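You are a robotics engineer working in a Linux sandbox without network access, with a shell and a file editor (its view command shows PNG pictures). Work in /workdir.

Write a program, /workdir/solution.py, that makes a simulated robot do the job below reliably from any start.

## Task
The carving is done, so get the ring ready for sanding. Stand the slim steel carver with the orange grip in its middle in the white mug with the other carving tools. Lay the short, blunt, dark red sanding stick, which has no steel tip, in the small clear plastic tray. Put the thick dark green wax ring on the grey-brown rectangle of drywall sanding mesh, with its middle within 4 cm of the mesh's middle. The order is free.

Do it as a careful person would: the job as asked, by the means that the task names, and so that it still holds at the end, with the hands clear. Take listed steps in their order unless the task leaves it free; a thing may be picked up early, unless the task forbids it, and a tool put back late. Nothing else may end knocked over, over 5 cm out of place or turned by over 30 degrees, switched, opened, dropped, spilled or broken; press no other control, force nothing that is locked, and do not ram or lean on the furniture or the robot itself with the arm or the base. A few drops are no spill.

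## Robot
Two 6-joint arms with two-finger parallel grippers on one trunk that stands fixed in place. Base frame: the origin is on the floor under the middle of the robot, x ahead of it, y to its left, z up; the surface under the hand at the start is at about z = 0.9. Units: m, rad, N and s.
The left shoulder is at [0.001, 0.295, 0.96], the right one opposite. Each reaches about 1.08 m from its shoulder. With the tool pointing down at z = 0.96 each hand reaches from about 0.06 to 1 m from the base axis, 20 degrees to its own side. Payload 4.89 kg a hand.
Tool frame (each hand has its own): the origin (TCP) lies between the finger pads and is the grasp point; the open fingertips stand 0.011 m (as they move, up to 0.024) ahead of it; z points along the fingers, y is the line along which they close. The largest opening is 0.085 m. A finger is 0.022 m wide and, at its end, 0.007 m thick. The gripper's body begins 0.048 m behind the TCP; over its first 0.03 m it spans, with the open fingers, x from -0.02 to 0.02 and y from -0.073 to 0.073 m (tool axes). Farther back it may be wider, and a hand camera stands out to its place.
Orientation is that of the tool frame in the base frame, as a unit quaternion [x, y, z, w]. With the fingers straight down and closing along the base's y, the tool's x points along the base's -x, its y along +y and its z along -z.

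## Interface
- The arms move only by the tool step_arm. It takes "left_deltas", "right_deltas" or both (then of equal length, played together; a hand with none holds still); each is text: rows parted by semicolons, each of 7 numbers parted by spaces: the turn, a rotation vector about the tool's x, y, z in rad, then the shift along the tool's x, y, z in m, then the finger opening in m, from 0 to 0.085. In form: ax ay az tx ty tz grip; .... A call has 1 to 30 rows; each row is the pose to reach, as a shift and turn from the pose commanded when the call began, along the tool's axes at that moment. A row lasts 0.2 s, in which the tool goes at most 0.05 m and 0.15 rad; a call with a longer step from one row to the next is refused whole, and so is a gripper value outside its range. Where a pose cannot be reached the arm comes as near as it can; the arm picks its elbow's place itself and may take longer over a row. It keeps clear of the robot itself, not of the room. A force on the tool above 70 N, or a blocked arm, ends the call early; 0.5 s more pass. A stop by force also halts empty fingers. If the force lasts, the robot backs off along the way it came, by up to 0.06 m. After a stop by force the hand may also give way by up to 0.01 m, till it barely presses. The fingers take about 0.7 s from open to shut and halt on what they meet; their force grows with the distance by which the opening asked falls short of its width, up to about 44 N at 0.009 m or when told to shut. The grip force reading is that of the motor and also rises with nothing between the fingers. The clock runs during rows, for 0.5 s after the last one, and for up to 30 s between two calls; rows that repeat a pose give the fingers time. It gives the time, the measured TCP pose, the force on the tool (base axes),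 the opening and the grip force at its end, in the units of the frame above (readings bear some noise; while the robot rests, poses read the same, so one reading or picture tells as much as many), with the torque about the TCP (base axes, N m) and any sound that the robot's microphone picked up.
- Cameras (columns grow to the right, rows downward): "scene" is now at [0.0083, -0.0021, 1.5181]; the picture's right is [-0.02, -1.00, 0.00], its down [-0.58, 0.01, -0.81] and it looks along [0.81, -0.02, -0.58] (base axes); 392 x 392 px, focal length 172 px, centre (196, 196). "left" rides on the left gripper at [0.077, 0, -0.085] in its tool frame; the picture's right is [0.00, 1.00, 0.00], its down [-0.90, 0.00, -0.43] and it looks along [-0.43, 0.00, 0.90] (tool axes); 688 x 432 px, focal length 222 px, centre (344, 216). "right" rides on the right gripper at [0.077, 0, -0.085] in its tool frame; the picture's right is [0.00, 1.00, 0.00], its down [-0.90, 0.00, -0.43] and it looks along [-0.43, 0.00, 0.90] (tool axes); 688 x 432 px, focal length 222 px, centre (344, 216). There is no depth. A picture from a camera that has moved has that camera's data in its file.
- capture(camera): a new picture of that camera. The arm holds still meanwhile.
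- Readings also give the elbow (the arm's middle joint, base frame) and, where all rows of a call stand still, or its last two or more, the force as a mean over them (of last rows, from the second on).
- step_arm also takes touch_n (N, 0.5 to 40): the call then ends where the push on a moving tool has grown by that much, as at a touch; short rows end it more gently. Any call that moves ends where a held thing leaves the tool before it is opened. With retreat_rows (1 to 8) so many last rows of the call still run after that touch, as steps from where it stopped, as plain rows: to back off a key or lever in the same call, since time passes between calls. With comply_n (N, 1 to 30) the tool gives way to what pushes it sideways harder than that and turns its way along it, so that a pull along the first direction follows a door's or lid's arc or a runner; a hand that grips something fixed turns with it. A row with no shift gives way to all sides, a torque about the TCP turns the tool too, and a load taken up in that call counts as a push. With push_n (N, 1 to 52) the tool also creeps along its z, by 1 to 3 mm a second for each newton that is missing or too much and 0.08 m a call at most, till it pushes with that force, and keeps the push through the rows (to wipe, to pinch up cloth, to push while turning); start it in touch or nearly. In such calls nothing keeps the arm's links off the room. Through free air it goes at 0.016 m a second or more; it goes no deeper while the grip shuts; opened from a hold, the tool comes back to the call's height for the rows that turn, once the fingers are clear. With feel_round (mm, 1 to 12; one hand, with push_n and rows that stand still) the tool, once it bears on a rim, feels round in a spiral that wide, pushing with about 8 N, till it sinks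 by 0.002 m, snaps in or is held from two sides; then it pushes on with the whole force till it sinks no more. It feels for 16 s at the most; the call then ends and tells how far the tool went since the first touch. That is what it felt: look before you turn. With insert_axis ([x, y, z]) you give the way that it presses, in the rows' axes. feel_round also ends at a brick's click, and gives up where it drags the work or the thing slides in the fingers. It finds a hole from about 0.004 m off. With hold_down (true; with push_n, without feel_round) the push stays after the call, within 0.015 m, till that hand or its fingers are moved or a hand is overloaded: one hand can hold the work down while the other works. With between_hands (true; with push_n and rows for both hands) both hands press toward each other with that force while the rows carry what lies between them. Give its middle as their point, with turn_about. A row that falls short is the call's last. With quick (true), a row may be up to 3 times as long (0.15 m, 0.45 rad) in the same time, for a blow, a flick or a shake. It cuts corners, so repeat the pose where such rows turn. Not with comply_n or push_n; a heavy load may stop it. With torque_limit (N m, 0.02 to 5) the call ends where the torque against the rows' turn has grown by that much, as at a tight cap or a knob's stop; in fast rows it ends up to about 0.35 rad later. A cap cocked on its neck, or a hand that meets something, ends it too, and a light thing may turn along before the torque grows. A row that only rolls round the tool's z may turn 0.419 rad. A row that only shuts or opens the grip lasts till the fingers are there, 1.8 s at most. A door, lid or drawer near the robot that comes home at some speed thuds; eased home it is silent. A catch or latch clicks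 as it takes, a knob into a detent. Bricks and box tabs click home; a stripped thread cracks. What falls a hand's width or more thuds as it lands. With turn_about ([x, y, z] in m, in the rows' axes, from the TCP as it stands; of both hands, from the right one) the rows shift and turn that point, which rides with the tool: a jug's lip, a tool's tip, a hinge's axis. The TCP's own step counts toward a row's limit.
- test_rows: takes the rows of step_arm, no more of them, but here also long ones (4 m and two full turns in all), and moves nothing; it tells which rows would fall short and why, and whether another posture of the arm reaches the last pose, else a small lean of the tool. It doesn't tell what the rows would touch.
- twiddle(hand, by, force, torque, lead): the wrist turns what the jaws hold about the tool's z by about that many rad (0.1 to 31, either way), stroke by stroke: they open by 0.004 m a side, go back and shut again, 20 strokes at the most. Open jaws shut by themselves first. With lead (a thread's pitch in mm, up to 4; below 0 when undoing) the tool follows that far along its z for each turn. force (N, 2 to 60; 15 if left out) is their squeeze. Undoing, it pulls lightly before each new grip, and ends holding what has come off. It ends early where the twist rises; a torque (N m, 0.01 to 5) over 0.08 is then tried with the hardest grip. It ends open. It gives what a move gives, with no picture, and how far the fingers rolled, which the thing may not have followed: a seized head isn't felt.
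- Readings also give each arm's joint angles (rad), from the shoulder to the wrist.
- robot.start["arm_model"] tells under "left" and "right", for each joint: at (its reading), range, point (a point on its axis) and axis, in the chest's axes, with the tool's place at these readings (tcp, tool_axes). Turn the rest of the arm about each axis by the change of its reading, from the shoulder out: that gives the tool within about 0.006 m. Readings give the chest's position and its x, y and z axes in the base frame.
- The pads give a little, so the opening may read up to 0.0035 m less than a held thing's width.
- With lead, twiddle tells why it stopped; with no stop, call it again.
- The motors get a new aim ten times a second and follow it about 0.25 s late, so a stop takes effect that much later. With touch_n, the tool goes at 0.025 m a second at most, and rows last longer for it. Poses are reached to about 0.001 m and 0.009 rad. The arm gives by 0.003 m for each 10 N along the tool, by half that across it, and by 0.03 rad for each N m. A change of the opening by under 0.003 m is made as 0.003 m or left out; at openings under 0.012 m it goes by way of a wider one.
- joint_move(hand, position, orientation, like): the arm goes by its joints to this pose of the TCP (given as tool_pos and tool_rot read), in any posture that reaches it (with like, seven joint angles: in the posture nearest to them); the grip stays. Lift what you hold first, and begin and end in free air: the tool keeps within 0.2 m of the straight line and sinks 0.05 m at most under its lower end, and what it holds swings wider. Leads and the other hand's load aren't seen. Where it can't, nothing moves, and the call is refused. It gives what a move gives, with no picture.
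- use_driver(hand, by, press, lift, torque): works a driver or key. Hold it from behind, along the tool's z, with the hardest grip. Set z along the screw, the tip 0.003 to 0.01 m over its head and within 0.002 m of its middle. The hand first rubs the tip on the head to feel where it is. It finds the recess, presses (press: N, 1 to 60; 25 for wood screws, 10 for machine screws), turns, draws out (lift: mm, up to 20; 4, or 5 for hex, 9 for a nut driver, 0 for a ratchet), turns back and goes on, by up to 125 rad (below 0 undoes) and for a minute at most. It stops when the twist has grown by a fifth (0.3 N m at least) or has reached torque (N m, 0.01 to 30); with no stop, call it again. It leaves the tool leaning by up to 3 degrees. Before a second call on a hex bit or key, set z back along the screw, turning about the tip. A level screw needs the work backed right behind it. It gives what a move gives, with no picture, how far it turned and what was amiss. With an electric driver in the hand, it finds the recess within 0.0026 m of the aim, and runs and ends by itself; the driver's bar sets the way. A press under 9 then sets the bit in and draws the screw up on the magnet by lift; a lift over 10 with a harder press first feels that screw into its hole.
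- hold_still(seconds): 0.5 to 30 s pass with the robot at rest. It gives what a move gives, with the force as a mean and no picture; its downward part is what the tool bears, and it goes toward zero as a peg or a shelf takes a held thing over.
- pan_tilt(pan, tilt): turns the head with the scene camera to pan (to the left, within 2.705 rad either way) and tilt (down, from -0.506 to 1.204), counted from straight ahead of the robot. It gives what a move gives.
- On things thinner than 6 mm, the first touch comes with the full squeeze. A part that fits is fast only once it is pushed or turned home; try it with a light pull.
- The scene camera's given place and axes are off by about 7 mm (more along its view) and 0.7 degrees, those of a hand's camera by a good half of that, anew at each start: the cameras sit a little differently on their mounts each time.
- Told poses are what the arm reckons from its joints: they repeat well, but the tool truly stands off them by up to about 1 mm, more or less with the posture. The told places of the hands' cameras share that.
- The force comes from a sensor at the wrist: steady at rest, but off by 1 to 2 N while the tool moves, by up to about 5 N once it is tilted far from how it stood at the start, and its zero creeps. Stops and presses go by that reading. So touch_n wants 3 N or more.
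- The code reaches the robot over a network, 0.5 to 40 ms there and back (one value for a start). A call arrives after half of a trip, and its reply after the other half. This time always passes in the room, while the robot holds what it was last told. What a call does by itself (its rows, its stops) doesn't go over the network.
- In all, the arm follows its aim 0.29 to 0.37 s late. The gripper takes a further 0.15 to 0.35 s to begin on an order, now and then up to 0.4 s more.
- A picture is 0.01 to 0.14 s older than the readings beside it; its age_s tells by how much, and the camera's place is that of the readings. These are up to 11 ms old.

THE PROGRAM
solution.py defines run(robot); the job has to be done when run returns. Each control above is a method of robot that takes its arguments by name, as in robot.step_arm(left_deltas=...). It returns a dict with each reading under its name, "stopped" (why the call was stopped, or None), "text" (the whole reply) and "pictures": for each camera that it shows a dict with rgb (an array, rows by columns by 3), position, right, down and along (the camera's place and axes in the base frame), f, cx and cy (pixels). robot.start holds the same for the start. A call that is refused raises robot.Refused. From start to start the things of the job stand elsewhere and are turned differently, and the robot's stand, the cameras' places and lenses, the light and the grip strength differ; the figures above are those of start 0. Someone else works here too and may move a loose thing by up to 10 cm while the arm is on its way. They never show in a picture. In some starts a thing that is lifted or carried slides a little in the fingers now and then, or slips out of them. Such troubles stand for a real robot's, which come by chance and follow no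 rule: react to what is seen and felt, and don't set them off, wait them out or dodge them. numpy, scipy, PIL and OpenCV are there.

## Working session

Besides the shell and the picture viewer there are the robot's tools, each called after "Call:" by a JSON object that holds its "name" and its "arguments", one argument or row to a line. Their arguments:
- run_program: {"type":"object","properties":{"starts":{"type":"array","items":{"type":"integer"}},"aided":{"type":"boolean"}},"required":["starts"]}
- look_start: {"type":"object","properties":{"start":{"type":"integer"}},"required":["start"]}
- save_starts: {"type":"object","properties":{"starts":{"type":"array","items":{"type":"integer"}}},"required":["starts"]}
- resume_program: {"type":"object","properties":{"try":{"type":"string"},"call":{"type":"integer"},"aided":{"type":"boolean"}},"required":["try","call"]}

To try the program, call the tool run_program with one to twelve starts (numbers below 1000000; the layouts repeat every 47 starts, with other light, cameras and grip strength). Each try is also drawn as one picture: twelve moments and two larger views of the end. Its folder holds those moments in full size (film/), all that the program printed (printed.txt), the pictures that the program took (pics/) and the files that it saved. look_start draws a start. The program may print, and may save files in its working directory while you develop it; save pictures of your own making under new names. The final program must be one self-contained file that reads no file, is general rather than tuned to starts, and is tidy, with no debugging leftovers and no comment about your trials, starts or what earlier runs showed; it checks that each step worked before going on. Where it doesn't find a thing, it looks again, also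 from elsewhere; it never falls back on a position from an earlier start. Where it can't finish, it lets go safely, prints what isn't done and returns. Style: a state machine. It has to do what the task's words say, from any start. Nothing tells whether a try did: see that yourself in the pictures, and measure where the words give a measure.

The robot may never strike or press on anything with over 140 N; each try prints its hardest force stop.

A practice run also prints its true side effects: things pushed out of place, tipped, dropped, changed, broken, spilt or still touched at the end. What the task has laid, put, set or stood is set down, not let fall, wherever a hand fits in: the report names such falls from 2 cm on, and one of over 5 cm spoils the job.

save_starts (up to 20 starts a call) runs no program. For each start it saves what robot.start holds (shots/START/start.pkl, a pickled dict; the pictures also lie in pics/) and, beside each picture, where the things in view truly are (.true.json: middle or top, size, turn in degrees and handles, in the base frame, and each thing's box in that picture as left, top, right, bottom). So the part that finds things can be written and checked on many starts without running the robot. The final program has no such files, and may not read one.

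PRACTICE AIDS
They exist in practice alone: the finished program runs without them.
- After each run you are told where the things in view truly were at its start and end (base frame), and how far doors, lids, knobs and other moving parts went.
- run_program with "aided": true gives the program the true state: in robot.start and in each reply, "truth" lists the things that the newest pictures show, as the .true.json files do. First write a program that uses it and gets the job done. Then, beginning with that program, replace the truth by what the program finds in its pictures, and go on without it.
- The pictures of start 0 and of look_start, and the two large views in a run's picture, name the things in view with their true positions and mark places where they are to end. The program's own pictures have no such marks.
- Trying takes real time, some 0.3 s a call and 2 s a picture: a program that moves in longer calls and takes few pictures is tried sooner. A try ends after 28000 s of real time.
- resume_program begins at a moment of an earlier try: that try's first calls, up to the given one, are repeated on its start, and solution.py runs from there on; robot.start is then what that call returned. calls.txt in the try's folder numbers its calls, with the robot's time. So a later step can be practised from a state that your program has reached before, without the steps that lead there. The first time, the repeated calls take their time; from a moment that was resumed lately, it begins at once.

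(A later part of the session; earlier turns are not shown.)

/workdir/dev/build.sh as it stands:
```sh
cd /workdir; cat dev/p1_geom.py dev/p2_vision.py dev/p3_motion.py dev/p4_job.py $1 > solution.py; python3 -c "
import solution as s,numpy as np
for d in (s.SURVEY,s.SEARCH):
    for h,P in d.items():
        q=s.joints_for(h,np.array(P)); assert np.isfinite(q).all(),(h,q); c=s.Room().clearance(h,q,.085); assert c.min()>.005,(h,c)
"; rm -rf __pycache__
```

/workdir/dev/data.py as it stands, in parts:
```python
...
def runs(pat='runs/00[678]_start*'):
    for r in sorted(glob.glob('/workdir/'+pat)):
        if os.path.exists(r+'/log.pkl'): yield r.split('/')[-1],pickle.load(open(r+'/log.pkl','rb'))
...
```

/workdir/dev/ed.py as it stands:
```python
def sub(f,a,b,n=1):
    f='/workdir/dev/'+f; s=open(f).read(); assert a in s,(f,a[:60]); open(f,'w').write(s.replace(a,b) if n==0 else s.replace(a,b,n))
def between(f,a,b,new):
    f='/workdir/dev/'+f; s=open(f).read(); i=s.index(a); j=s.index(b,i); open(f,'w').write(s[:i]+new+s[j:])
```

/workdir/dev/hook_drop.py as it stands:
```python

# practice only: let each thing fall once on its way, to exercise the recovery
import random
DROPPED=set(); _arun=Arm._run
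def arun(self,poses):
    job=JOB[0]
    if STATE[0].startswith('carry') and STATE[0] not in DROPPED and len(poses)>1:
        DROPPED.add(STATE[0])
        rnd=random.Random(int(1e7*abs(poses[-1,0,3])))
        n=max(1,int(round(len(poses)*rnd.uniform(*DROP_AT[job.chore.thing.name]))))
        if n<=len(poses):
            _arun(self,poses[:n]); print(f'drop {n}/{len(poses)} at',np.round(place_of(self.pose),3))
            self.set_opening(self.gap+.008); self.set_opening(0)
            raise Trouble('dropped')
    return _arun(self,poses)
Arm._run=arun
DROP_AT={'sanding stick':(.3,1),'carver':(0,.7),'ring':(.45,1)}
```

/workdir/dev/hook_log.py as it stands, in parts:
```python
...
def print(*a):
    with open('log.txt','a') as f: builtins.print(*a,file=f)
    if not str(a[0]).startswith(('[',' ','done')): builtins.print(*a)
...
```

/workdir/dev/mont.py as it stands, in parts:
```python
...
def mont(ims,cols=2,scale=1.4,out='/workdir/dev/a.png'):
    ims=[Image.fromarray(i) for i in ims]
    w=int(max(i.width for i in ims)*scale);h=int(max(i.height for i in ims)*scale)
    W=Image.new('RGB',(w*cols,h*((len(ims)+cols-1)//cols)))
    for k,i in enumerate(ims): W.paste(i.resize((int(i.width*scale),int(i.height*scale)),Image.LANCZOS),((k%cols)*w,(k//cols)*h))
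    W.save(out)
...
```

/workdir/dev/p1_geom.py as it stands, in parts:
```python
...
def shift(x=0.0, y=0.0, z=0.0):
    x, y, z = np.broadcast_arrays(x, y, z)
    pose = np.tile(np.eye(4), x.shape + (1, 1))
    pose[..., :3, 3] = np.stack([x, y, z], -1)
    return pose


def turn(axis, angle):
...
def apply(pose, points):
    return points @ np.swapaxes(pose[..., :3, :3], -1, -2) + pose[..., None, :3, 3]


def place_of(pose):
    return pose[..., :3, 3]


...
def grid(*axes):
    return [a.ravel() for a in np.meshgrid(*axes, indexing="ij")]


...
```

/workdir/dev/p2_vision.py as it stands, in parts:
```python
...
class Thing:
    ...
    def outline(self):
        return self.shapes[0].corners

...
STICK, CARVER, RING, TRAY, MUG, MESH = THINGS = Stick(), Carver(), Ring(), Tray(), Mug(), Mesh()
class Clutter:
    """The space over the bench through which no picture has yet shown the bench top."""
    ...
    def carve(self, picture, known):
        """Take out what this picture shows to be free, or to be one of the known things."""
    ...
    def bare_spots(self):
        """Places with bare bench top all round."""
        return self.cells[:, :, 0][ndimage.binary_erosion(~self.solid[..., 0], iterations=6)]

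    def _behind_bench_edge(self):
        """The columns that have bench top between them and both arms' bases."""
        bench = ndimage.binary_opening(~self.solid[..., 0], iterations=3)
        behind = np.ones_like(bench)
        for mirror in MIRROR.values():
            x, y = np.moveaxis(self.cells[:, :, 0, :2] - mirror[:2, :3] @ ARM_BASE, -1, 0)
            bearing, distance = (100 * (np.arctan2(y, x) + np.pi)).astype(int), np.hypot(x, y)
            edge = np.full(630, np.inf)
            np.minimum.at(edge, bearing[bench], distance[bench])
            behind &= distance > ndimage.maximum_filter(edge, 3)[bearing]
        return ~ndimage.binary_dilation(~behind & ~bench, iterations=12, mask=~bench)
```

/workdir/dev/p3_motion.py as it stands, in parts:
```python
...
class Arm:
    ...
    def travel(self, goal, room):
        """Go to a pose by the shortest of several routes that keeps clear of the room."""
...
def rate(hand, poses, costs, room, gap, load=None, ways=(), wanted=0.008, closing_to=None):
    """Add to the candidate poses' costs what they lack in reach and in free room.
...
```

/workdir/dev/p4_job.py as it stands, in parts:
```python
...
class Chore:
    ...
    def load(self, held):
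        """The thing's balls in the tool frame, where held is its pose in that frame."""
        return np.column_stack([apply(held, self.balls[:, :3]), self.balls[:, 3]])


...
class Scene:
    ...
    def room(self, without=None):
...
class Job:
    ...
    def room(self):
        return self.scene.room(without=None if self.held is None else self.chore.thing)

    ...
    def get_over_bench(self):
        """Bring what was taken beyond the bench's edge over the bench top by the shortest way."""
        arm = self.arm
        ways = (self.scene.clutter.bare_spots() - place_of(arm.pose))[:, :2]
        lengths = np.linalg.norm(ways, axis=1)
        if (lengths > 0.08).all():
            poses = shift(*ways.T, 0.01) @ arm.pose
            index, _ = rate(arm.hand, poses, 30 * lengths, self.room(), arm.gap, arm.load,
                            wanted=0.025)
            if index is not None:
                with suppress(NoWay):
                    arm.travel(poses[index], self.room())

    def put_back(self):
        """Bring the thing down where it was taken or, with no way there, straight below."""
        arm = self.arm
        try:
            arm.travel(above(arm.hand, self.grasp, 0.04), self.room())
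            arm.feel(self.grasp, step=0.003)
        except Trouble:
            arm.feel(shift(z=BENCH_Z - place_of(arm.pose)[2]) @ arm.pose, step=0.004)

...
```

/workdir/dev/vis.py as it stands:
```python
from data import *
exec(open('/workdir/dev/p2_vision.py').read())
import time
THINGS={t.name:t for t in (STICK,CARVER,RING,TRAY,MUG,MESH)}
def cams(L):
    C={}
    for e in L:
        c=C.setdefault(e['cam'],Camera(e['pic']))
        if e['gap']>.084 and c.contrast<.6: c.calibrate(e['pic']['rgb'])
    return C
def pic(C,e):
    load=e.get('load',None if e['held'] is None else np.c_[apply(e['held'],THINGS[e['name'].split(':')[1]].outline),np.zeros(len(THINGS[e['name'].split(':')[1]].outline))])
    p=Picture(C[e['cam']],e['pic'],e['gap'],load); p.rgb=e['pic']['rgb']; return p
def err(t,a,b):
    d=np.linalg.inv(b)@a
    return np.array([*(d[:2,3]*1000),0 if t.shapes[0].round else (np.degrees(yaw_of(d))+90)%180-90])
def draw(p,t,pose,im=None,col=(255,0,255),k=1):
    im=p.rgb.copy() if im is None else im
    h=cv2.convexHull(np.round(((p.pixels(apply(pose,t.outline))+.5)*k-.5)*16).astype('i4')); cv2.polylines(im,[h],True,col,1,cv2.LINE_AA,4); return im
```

Call:
{"name": "run_program", "arguments": {
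  "starts": [115,116,119,120,121],
  "aided": true
}}

```text
start 115: the program ran to its end; ended at 230 s after 121 calls; force stops 0; side effects: none; picture: runs/012_start115/film.png
truly, at the start (base frame, m): spoon carver middle [0.5, -0.301, 0.904], turned -21.0 degrees; mug top [0.757, -0.36, 0.906], turned -135.0 degrees; sanding stick middle [0.836, -0.025, 0.908], turned 13.0 degrees; clear box top [0.983, -0.22, 0.904], turned -99.0 degrees; wax ring blank middle [0.926, 0.335, 0.902], turned -115.0 degrees; drywall sanding screen middle [0.693, -0.198, 0.9], its own corners [[0.722, -0.099, 0.9], [0.596, -0.233, 0.9], [0.664, -0.297, 0.9], [0.79, -0.162, 0.9]], 100% lying open; wax carver middle [0.747, -0.376, 0.972], turned -121.0 degrees; wax carver middle [0.742, -0.354, 0.972], turned -116.0 degrees; flat wax file middle [0.549, -0.575, 0.906], turned -133.0 degrees; wax ring blank middle [0.654, -0.477, 0.904], turned -135.0 degrees; wax carver middle [0.771, -0.367, 0.972], turned -115.0 degrees; wax carver middle [0.767, -0.346, 0.973], turned -117.0 degrees; tool mug middle [0.744, -0.374, 0.948], turned -135.0 degrees; round file middle [0.582, -0.599, 0.906], turned -134.0 degrees; wax ring blank middle [0.682, -0.52, 0.906], turned -135.0 degrees
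truly, at the end (base frame, m): spoon carver middle [0.758, -0.356, 0.976], turned -87.0 degrees; mug top [0.757, -0.36, 0.906], turned -135.0 degrees; sanding stick middle [0.986, -0.218, 0.912], turned -21.0 degrees; clear box top [0.983, -0.22, 0.904], turned -99.0 degrees; wax ring blank middle [0.694, -0.198, 0.907], turned -149.0 degrees; drywall sanding screen middle [0.693, -0.198, 0.9], its own corners [[0.722, -0.099, 0.9], [0.596, -0.233, 0.9], [0.664, -0.297, 0.9], [0.79, -0.162, 0.9]], 100% lying open; flat wax file middle [0.549, -0.575, 0.906], turned -133.0 degrees; wax ring blank middle [0.654, -0.477, 0.904], turned -135.0 degrees; round file middle [0.582, -0.599, 0.906], turned -134.0 degrees; wax ring blank middle [0.682, -0.52, 0.906], turned -135.0 degrees; wax carver middle [0.747, -0.376, 0.972], turned -119.0 degrees; bench brush middle [0.605, -0.633, 0.909], turned -135.0 degrees; wax carver middle [0.742, -0.355, 0.972], turned -115.0 degrees; tool mug middle [0.744, -0.374, 0.948], turned -135.0 degrees; wax tablet middle [0.431, -0.714, 0.906], turned -127.0 degrees; wax stock drawer middle [0.475, -0.565, 0.777], slid to 0.0 (shut 0.0, open 0.34)
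truly, parts that move: top stack drawer slides from 0 (shut) to 340 (open) mm: 0 at the start, 0 to 0 on the way, 0 at the end; vice screw turns from 0 (shut) to 3060 (open) degrees: 0 at the start, 0 to 0 on the way, 0 at the end; vice jaw slides from 0 (shut) to 34 (open) mm: 0 at the start, 0 to 0 on the way, 0 at the end; ball bur turns from 0 (shut) to 360 (open) degrees: 0 at the start, 0 to 0 on the way, 0 at the end; micromotor dial turns from 0 (shut) to 180 (open) degrees: 0 at the start, 0 to 0 on the way, 0 at the end; ball bur turns from 0 (shut) to 360 (open) degrees: 0 at the start, 0 to 0 on the way, 0 at the end; pencil drawer slides from 0 (shut) to 280 (open) mm: 0 at the start, 0 to 0 on the way, 0 at the end; small right drawer slides from 0 (shut) to 220 (open) mm: 0 at the start, 0 to 0 on the way, 0 at the end
spoil sanding stick 0.047
spoil tray 0.03
spoil carver 0.084
spoil ring 0.035
spoil mesh 0.071

start 116: the program ran to its end; ended at 232 s after 119 calls; force stops 0; side effects: none; picture: runs/012_start116/film.png
truly, at the start (base frame, m): spoon carver middle [0.478, -0.46, 0.904], turned -95.0 degrees; mug top [0.757, -0.36, 0.906], turned -135.0 degrees; sanding stick middle [0.821, -0.071, 0.908], turned -58.0 degrees; clear box top [0.844, -0.238, 0.904], turned -109.0 degrees; wax ring blank middle [0.926, 0.335, 0.902], turned -115.0 degrees; drywall sanding screen middle [0.693, -0.198, 0.9], its own corners [[0.722, -0.099, 0.9], [0.596, -0.233, 0.9], [0.664, -0.297, 0.9], [0.79, -0.162, 0.9]], 100% lying open; wax carver middle [0.742, -0.354, 0.972], turned -116.0 degrees; wax carver middle [0.747, -0.376, 0.972], turned -121.0 degrees; wax carver middle [0.771, -0.367, 0.972], turned -115.0 degrees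; wax carver middle [0.767, -0.346, 0.973], turned -117.0 degrees; tool mug middle [0.744, -0.374, 0.948], turned -135.0 degrees; wax ring blank middle [0.654, -0.477, 0.904], turned -135.0 degrees; flat wax file middle [0.549, -0.575, 0.906], turned -133.0 degrees; round file middle [0.582, -0.599, 0.906], turned -134.0 degrees; wax ring blank middle [0.682, -0.52, 0.906], turned -135.0 degrees
truly, at the end (base frame, m): spoon carver middle [0.782, -0.377, 0.98], turned 177.0 degrees; mug top [0.757, -0.36, 0.906], turned -135.0 degrees; sanding stick middle [0.844, -0.237, 0.912], turned 162.0 degrees; clear box top [0.844, -0.238, 0.904], turned -109.0 degrees; wax ring blank middle [0.693, -0.199, 0.907], turned -151.0 degrees; drywall sanding screen middle [0.693, -0.198, 0.9], its own corners [[0.722, -0.099, 0.9], [0.596, -0.233, 0.9], [0.664, -0.297, 0.9], [0.79, -0.162, 0.9]], 100% lying open; flat wax file middle [0.549, -0.575, 0.906], turned -133.0 degrees; wax ring blank middle [0.654, -0.477, 0.904], turned -135.0 degrees; round file middle [0.582, -0.599, 0.906], turned -134.0 degrees; wax ring blank middle [0.682, -0.52, 0.906], turned -135.0 degrees; wax carver middle [0.747, -0.376, 0.972], turned -121.0 degrees; bench brush middle [0.605, -0.633, 0.909], turned -135.0 degrees; wax carver middle [0.742, -0.354, 0.973], turned -114.0 degrees; tool mug middle [0.744, -0.374, 0.948], turned -135.0 degrees; wax carver middle [0.771, -0.368, 0.972], turned -115.0 degrees; wax tablet middle [0.431, -0.714, 0.906], turned -127.0 degrees
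truly, parts that move: vice screw turns from 0 (shut) to 3060 (open) degrees: 0 at the start, 0 to 0 on the way, 0 at the end; vice jaw slides from 0 (shut) to 34 (open) mm: 0 at the start, 0 to 0 on the way, 0 at the end; ball bur turns from 0 (shut) to 360 (open) degrees: 0 at the start, 0 to 0 on the way, 0 at the end; micromotor dial turns from 0 (shut) to 180 (open) degrees: 0 at the start, 0 to 0 on the way, 0 at the end; pencil drawer slides from 0 (shut) to 280 (open) mm: 0 at the start, 0 to 0 on the way, 0 at the end; top stack drawer slides from 0 (shut) to 340 (open) mm: 0 at the start, 0 to 0 on the way, 0 at the end; small right drawer slides from 0 (shut) to 220 (open) mm: 0 at the start, 0 to 0 on the way, 0 at the end; wax stock drawer slides from 0 (shut) to 340 (open) mm: 0 at the start, 0 to 0 on the way, 0 at the end
spoil sanding stick 0.098
spoil tray 0.029
spoil carver 0.056
spoil ring 0.015
spoil mesh 0.056

start 119: the program ran to its end; ended at 238 s after 125 calls; force stops 0; side effects: none; picture: runs/012_start119/film.png
truly, at the start (base frame, m): spoon carver middle [0.645, -0.395, 0.904], turned -87.0 degrees; mug top [0.827, -0.36, 0.906], turned -135.0 degrees; sanding stick middle [0.897, -0.091, 0.908], turned 10.0 degrees; clear box top [0.982, -0.22, 0.904], turned 124.0 degrees; wax ring blank middle [0.997, 0.335, 0.902], turned -115.0 degrees; drywall sanding screen middle [0.764, -0.198, 0.9], its own corners [[0.792, -0.099, 0.9], [0.667, -0.233, 0.9], [0.735, -0.297, 0.9], [0.86, -0.162, 0.9]], 100% lying open
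truly, at the end (base frame, m): spoon carver middle [0.852, -0.378, 0.98], turned -168.0 degrees; mug top [0.827, -0.36, 0.906], turned -135.0 degrees; sanding stick middle [0.979, -0.222, 0.912], turned -144.0 degrees; clear box top [0.979, -0.221, 0.904], turned 125.0 degrees; wax ring blank middle [0.761, -0.198, 0.907], turned -168.0 degrees; drywall sanding screen middle [0.764, -0.198, 0.9], its own corners [[0.792, -0.099, 0.9], [0.667, -0.233, 0.9], [0.735, -0.297, 0.9], [0.86, -0.162, 0.9]], 100% lying open; flat wax file middle [0.62, -0.575, 0.906], turned -133.0 degrees; round file middle [0.652, -0.599, 0.906], turned -134.0 degrees; wax ring blank middle [0.725, -0.477, 0.904], turned -135.0 degrees; wax tablet middle [0.502, -0.714, 0.906], turned -127.0 degrees; wax stock drawer middle [0.546, -0.565, 0.777], slid to 0.0 (shut 0.0, open 0.34); bench brush middle [0.675, -0.633, 0.909], turned -135.0 degrees; wax ring blank middle [0.753, -0.52, 0.906], turned -135.0 degrees; wax carver middle [0.818, -0.376, 0.972], turned -121.0 degrees; wax carver middle [0.813, -0.354, 0.973], turned -112.0 degrees; tool mug middle [0.814, -0.374, 0.948], turned -135.0 degrees
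truly, parts that move: top stack drawer slides from 0 (shut) to 340 (open) mm: 0 at the start, 0 to 0 on the way, 0 at the end; vice screw turns from 0 (shut) to 3060 (open) degrees: 0 at the start, 0 to 0 on the way, 0 at the end; ball bur turns from 0 (shut) to 360 (open) degrees: 0 at the start, 0 to 0 on the way, 0 at the end; vice jaw slides from 0 (shut) to 34 (open) mm: 0 at the start, 0 to 0 on the way, 0 at the end; pencil drawer slides from 0 (shut) to 280 (open) mm: 0 at the start, 0 to 0 on the way, 0 at the end; small right drawer slides from 0 (shut) to 220 (open) mm: 0 at the start, 0 to 0 on the way, 0 at the end; wax stock drawer slides from 0 (shut) to 340 (open) mm: 0 at the start, 0 to 0 on the way, 0 at the end; micromotor switch turns from 0 (shut) to -24 (open) degrees: -0 at the start, -0 to -0 on the way, -0 at the end
spoil sanding stick 0.018
spoil tray 0.037
spoil carver 0.043
spoil ring 0.015
spoil mesh 0.074

start 120: the program ran to its end; ended at 270 s after 130 calls; force stops 0; side effects: none; picture: runs/012_start120/film.png
truly, at the start (base frame, m): spoon carver middle [0.626, -0.358, 0.904], turned 13.0 degrees; mug top [0.863, -0.325, 0.906], turned -135.0 degrees; sanding stick middle [0.866, 0.038, 0.908], turned 94.0 degrees; clear box top [1.051, -0.156, 0.904], turned 83.0 degrees; wax ring blank middle [1.032, 0.37, 0.902], turned -115.0 degrees; drywall sanding screen middle [0.799, -0.162, 0.9], its own corners [[0.828, -0.063, 0.9], [0.702, -0.198, 0.9], [0.77, -0.261, 0.9], [0.896, -0.127, 0.9]], 100% lying open
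truly, at the end (base frame, m): spoon carver middle [0.864, -0.32, 0.976], turned 102.0 degrees; mug top [0.863, -0.325, 0.906], turned -135.0 degrees; clear box top [1.048, -0.155, 0.904], turned 84.0 degrees; wax ring blank middle [0.796, -0.166, 0.907], turned -157.0 degrees; drywall sanding screen middle [0.799, -0.162, 0.9], its own corners [[0.828, -0.063, 0.9], [0.702, -0.198, 0.9], [0.77, -0.261, 0.9], [0.896, -0.127, 0.9]], 100% lying open; flat wax file middle [0.655, -0.54, 0.906], turned -133.0 degrees; wax tablet middle [0.538, -0.679, 0.906], turned -127.0 degrees; round file middle [0.688, -0.564, 0.906], turned -134.0 degrees; wax stock drawer middle [0.581, -0.53, 0.777], slid to 0.0 (shut 0.0, open 0.34); wax ring blank middle [0.76, -0.442, 0.904], turned -135.0 degrees; bench brush middle [0.711, -0.597, 0.909], turned -135.0 degrees; scale power button middle [0.443, -0.778, 0.919], slid to -0.0 (shut 0.0, open 0.002); wax ring blank middle [0.789, -0.484, 0.906], turned -135.0 degrees
truly, parts that move: wax stock drawer slides from 0 (shut) to 340 (open) mm: 0 at the start, 0 to 0 on the way, 0 at the end; top stack drawer slides from 0 (shut) to 340 (open) mm: 0 at the start, 0 to 0 on the way, 0 at the end; vice screw turns from 0 (shut) to 3060 (open) degrees: 0 at the start, 0 to 0 on the way, 0 at the end; ball bur turns from 0 (shut) to 360 (open) degrees: 0 at the start, 0 to 0 on the way, 0 at the end; vice jaw slides from 0 (shut) to 34 (open) mm: 0 at the start, 0 to 0 on the way, 0 at the end; pencil drawer slides from 0 (shut) to 280 (open) mm: 0 at the start, 0 to 0 on the way, 0 at the end; thumb screw turns from 0 (shut) to 360 (open) degrees: 0 at the start, 0 to 0 on the way, 0 at the end; small right drawer slides from 0 (shut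) to 220 (open) mm: 0 at the start, 0 to 0 on the way, 0 at the end
spoil sanding stick 0.068
spoil tray 0.03
spoil carver 0.05
spoil ring 0.031
spoil mesh 0.081

start 121: the program ran to its end; ended at 224 s after 122 calls; force stops 0; side effects: none; picture: runs/012_start121/film.png
truly, at the start (base frame, m): spoon carver middle [0.42, -0.387, 0.904], turned -174.0 degrees; mug top [0.792, -0.255, 0.906], turned -135.0 degrees; sanding stick middle [0.824, 0.091, 0.908], turned -139.0 degrees; clear box top [0.976, -0.095, 0.904], turned -12.0 degrees; wax ring blank middle [0.962, 0.441, 0.902], turned -115.0 degrees; drywall sanding screen middle [0.728, -0.092, 0.9], its own corners [[0.757, 0.007, 0.9], [0.632, -0.127, 0.9], [0.7, -0.191, 0.9], [0.825, -0.056, 0.9]], 100% lying open; flat wax file middle [0.584, -0.469, 0.906], turned -133.0 degrees; round file middle [0.617, -0.493, 0.906], turned -134.0 degrees; wax ring blank middle [0.689, -0.371, 0.904], turned -135.0 degrees; wax ring blank middle [0.718, -0.414, 0.906], turned -135.0 degrees; wax carver middle [0.782, -0.27, 0.972], turned -121.0 degrees; bench brush middle [0.64, -0.527, 0.909], turned -135.0 degrees; wax carver middle [0.777, -0.248, 0.972], turned -116.0 degrees; wax carver middle [0.806, -0.261, 0.972], turned -115.0 degrees; wax carver middle [0.802, -0.24, 0.973], turned -117.0 degrees; tool mug middle [0.779, -0.268, 0.948], turned -135.0 degrees
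truly, at the end (base frame, m): spoon carver middle [0.795, -0.247, 0.976], turned 121.0 degrees; mug top [0.792, -0.255, 0.906], turned -135.0 degrees; sanding stick middle [0.975, -0.095, 0.912], turned -102.0 degrees; clear box top [0.976, -0.095, 0.904], turned -12.0 degrees; wax ring blank middle [0.726, -0.092, 0.907], turned -157.0 degrees; drywall sanding screen middle [0.728, -0.092, 0.9], its own corners [[0.757, 0.007, 0.9], [0.632, -0.128, 0.9], [0.7, -0.191, 0.9], [0.825, -0.056, 0.9]], 100% lying open; flat wax file middle [0.584, -0.469, 0.906], turned -133.0 degrees; wax tablet middle [0.467, -0.608, 0.906], turned -127.0 degrees; round file middle [0.617, -0.493, 0.906], turned -134.0 degrees; bench brush middle [0.64, -0.527, 0.909], turned -135.0 degrees; wax ring blank middle [0.689, -0.371, 0.904], turned -135.0 degrees; wax stock drawer middle [0.511, -0.459, 0.777], slid to 0.0 (shut 0.0, open 0.34); wax ring blank middle [0.718, -0.414, 0.906], turned -135.0 degrees; scale power button middle [0.372, -0.707, 0.919], slid to -0.0 (shut 0.0, open 0.002); wax pen middle [0.656, -0.617, 0.92], turned -135.0 degrees; wax pen rest middle [0.645, -0.628, 0.911], turned -135.0 degrees
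truly, parts that move: wax stock drawer slides from 0 (shut) to 340 (open) mm: 0 at the start, 0 to 0 on the way, 0 at the end; scale power button slides from 0 (shut) to 2 (open) mm: -0 at the start, -0 to -0 on the way, -0 at the end; micromotor dial turns from 0 (shut) to 180 (open) degrees: 0 at the start, 0 to 0 on the way, 0 at the end; vice screw turns from 0 (shut) to 3060 (open) degrees: 0 at the start, 0 to 0 on the way, 0 at the end; vice jaw slides from 0 (shut) to 34 (open) mm: 0 at the start, 0 to 0 on the way, 0 at the end; ball bur turns from 0 (shut) to 360 (open) degrees: 0 at the start, 0 to 0 on the way, 0 at the end; pencil drawer slides from 0 (shut) to 280 (open) mm: 0 at the start, 0 to 0 on the way, 0 at the end; small right drawer slides from 0 (shut) to 220 (open) mm: 0 at the start, 0 to 0 on the way, 0 at the end
spoil sanding stick 0.079
spoil tray 0.037
spoil carver 0.076
spoil ring 0.023
spoil mesh 0.035
```

```bash
cd /workdir/dev; export OMP_NUM_THREADS=1; python3 audit.py '012*' | grep -v 'spoil'; grep -h take:ring ../runs/012*/log.txt
```

```text
012_start115 stick [39. 16.] top0.92 carver [0.904, 1.048] r4 ring 1 err[2.6, 0.9, 2.6, 1.3, 1.1, 1.0] 
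    su5 pr2 ap4 ca4 ch2 pr2 ap4 ca1 ch1 su2 pr3 ap5 ca4 ch1 re3 
012_start116 stick [38.  7.] top0.92 carver [0.905, 1.055] r30 ring 1 err[1.0, 0.4, 1.0, 0.1, 0.7, 1.4] 
    su5 pr2 ap4 ca4 ch2 pr2 ap4 ca1 ch1 su2 pr3 ap4 ca4 ch1 re3 
    held ring@35 off [ 0.  1. -4.] 
    held ring@36 off [ 1. -0. -3.] 
012_start119 stick [37.  7.] top0.92 carver [0.905, 1.055] r31 ring 3 err[1.5, 0.9, 1.5, 1.2, 0.9, 2.0] 
    su5 pr2 ap3 ca4 ch2 pr2 ap4 ca1 ch1 su2 pr3 ap7 ca4 ch1 re3 
    tray@14 moved 3 
    held ring@37 off [-0.  1. -5.] 
    held ring@38 off [-1.  1. -5.] 
012_start120 stick [36. 26.] top0.92 carver [0.905, 1.046] r5 ring 5 err[1.2, 0.7, 1.5, 1.5, 0.7, 1.2] 
    su5 pr2 ap4 ca6 ch2 pr2 ap4 ca1 ch1 su2 pr3 ap5 ca4 ch2 re3 
    tray@17 moved 3 
    held ring@38 off [ 0.  2. -6.] 
    held ring@39 off [-1.  2. -8.] 
012_start121 stick [37.  6.] top0.92 carver [0.904, 1.048] r9 ring 2 err[0.5, 1.6, 1.6, 1.4, 1.2, 1.6] 
    su5 pr2 ap4 ca4 ch2 pr2 ap4 ca1 ch1 su2 pr3 ap4 ca4 ch1 re4 
    held ring@35 off [-0.  1. -6.] 
    held ring@36 off [-1.  1. -6.] 
[191s cpu0.2 pic35] take:ring p=[0.892 0.108 0.968] z=[ 0.15  0.3  -0.94] gap=0.0264
[191s cpu0.1 pic34] take:ring p=[0.892 0.112 0.968] z=[ 0.2   0.42 -0.88] gap=0.0265
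[198s cpu0.1 pic36] take:ring p=[0.887 0.072 0.967] z=[ 0.24  0.41 -0.88] gap=0.0267
[219s cpu0.1 pic37] take:ring p=[0.928 0.108 0.967] z=[ 0.37  0.59 -0.72] gap=0.0266
[179s cpu0.1 pic34] take:ring p=[0.943 0.224 0.967] z=[ 0.2   0.42 -0.88] gap=0.0264
```

```bash
cd /workdir/dev; export OMP_NUM_THREADS=1; cat > t12.py <<'E'
from vis import *
N={'sanding stick':'sanding stick','carver':'spoon carver','ring':'wax ring blank'}
for r,L in runs('runs/'+sys.argv[1]):
    o=[]
    for k,e in enumerate(L):
        th=e['name'].split(':')[1]
        if e['held'] is None: h0=None; continue
        if h0 is None: h0=e['held']
        T=[t for t in e['truth'] or [] if t['name']==N[th] and np.linalg.norm(t['centre']-place_of(e['pose']))<.08]
        if not T: continue
        c=apply(np.linalg.inv(e['pose']),np.array([T[0]['centre']]))[0]-apply(h0,THINGS[th].outline.mean(0)[None])[0]
        o.append(f"{th[:2]}{k} {c[0]*1e3:.0f},{c[1]*1e3:.0f},{c[2]*1e3:.0f}".replace('-0','0'))
    print(r,' | '.join(o))
E
python3 t12.py '012*'; python3 - <<'E'
import pickle
L=pickle.load(open('/workdir/runs/012_start120/log.pkl','rb'))
for k in(37,38,39,40):
    print([t for t in L[k]['truth'] if t['name']=='wax ring blank' and t['centre'][2]>.92],L[k]['pose'][:3,2].round(2))
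E
```

```text
012_start115 sa11 0,0,1 | sa12 -1,0,1 | sa13 0,0,2 | sa14 -1,1,3 | ca23 0,0,0 | ri35 0,0,0 | ri36 -1,0,-1 | ri37 0,0,0 | ri38 0,0,0
012_start116 sa11 1,0,1 | sa12 1,0,1 | sa13 1,0,1 | sa14 0,0,1 | ca23 0,0,-1 | ri34 -2,0,-1 | ri35 -2,0,0 | ri36 -1,-1,0 | ri37 -2,0,0
012_start119 sa10 1,-1,0 | sa11 1,-1,1 | sa12 1,-1,1 | sa13 1,1,1 | ca22 2,0,0 | ri36 0,0,0 | ri37 -1,0,-1 | ri38 0,0,0 | ri39 0,0,0
012_start120 sa11 1,-1,2 | sa12 0,0,3 | sa13 0,-1,3 | sa14 0,1,3 | sa15 0,-1,3 | sa16 0,0,2 | ca25 -1,0,2 | ri37 -2,0,-1 | ri38 -2,0,-2 | ri39 -2,0,-2 | ri40 -2,0,-2
012_start121 sa11 1,1,-1 | sa12 1,0,-1 | sa13 1,1,-1 | sa14 1,1,0 | ca23 -1,0,-2 | ri34 0,0,0 | ri35 -1,0,0 | ri36 0,0,0 | ri37 0,1,0
[{'name': 'wax ring blank', 'centre': [0.77, -0.233, 0.95], 'size': [0.027, 0.026, 0.012], 'yaw': -158.0, 'tilt': 2, 'foot_top_z': [0.944, 0.956]}] [ 0.66  0.21 -0.72]
[{'name': 'wax ring blank', 'centre': [0.671, -0.155, 1.07], 'size': [0.027, 0.026, 0.012], 'yaw': -166.0, 'tilt': 25, 'foot_top_z': [1.057, 1.083]}] [ 0.37  0.25 -0.89]
[{'name': 'wax ring blank', 'centre': [0.664, -0.09, 1.078], 'size': [0.027, 0.026, 0.012], 'yaw': -159.0, 'tilt': 32, 'foot_top_z': [1.063, 1.092]}] [ 0.21  0.27 -0.94]
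[{'name': 'wax ring blank', 'centre': [0.796, -0.164, 0.95], 'size': [0.027, 0.026, 0.012], 'yaw': -156.0, 'tilt': 1, 'foot_top_z': [0.944, 0.956]}] [ 0.64  0.26 -0.72]
```

```bash
cd /workdir/dev; export OMP_NUM_THREADS=1; cat > t19.py <<'E'
from vis import *
TH=THINGS; ims=[]
for pat in sys.argv[1:]:
    r,L=next(runs('runs/'+pat)); C=cams(L); c=Clutter()
    for k,e in enumerate(L):
        if e['name']=='carry:ring': break
        if e['name'][:2] in('su','pr','ch'): c.carve(pic(C,e),{TH[n]:T for n,T in L[max(k+1,5)]['at'].items()})
    h=c.solid.sum(-1); im=np.repeat((255-h*15).astype('u1')[...,None],3,-1)
    ix=lambda P:(np.round((P[...,0]-.1)/.004).astype(int),np.round((P[...,1]+.9)/.004).astype(int))
    im[ix(c.bare_spots())]=(150,255,150); im[ix(c.points)]=(255,200,0); im[ix(c.points[c.points[:,2]>.925])]=(255,0,0); im[ix(apply(e['at']['ring'],RING.outline))]=(0,0,255)
    ims.append(im[::-1,::-1].copy())
mont(ims,2,1.8)
E
python3 t19.py 012_start115 012_start119
```

```text
(no output)
```

View /workdir/dev/a.png

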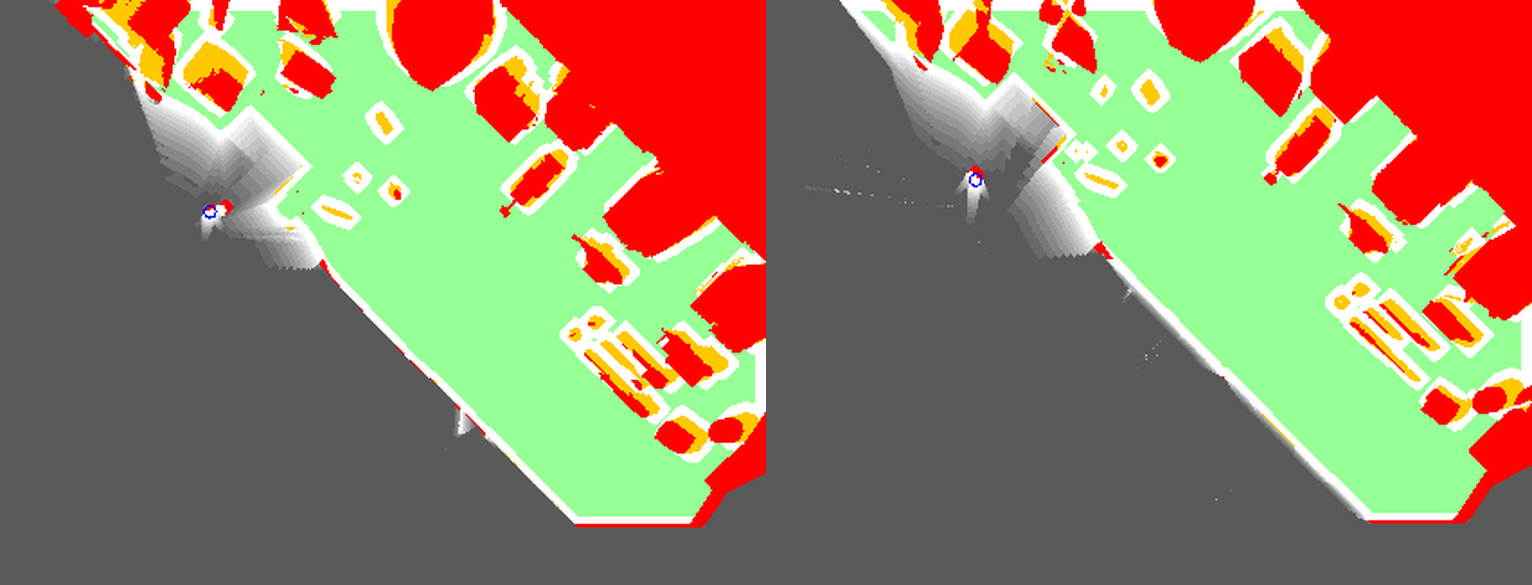

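```bash
cd /workdir/dev; export OMP_NUM_THREADS=1; python3 - <<'E'
from ed import *
V='p2_vision.py'; J='p4_job.py'; M='p3_motion.py'
sub(V,'''        bench = ndimage.binary_opening(~self.solid[..., 0], iterations=3)
''','''        patches = ndimage.label(ndimage.binary_opening(~self.solid[..., 0], iterations=3))[0]
        bench = (patches > 0) & (np.bincount(patches.ravel()) > 1500)[patches]
''')
sub(V,'''        return self.cells[:, :, 0][ndimage.binary_erosion(~self.solid[..., 0], iterations=6)]''','''        bare = ndimage.binary_erosion(~self.solid[..., 0], iterations=7)
        return self.cells[::3, ::3, 0][bare[::3, ::3]]''')
between(J,'''        ways = (self.scene.clutter.bare_spots()''','    def put_back','''        here, spots = place_of(arm.pose), self.scene.clutter.bare_spots()
        lengths = np.linalg.norm((spots - here)[:, :2], axis=1)
        if (lengths < 0.08).any():
            return
        spot, lean = grid(np.argsort(lengths)[:200], [0, 0.15, 0.3])
        poses = (shift(*spots[spot, :2].T, here[2] + 0.01) @ turn("y", -lean) @ shift(*-here)
                 @ arm.pose)
        index, _ = rate(arm.hand, poses, 30 * lengths[spot] + lean, self.room(), arm.gap, arm.load,
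                        wanted=0.025)
        if index is not None:
            with suppress(NoWay):
                arm.travel(poses[index], self.room())

''')
E
sh build.sh "dev/hook_log.py dev/hook_drop.py"; python3 t19.py 012_start115 012_start119
```

```text
(no output)
```

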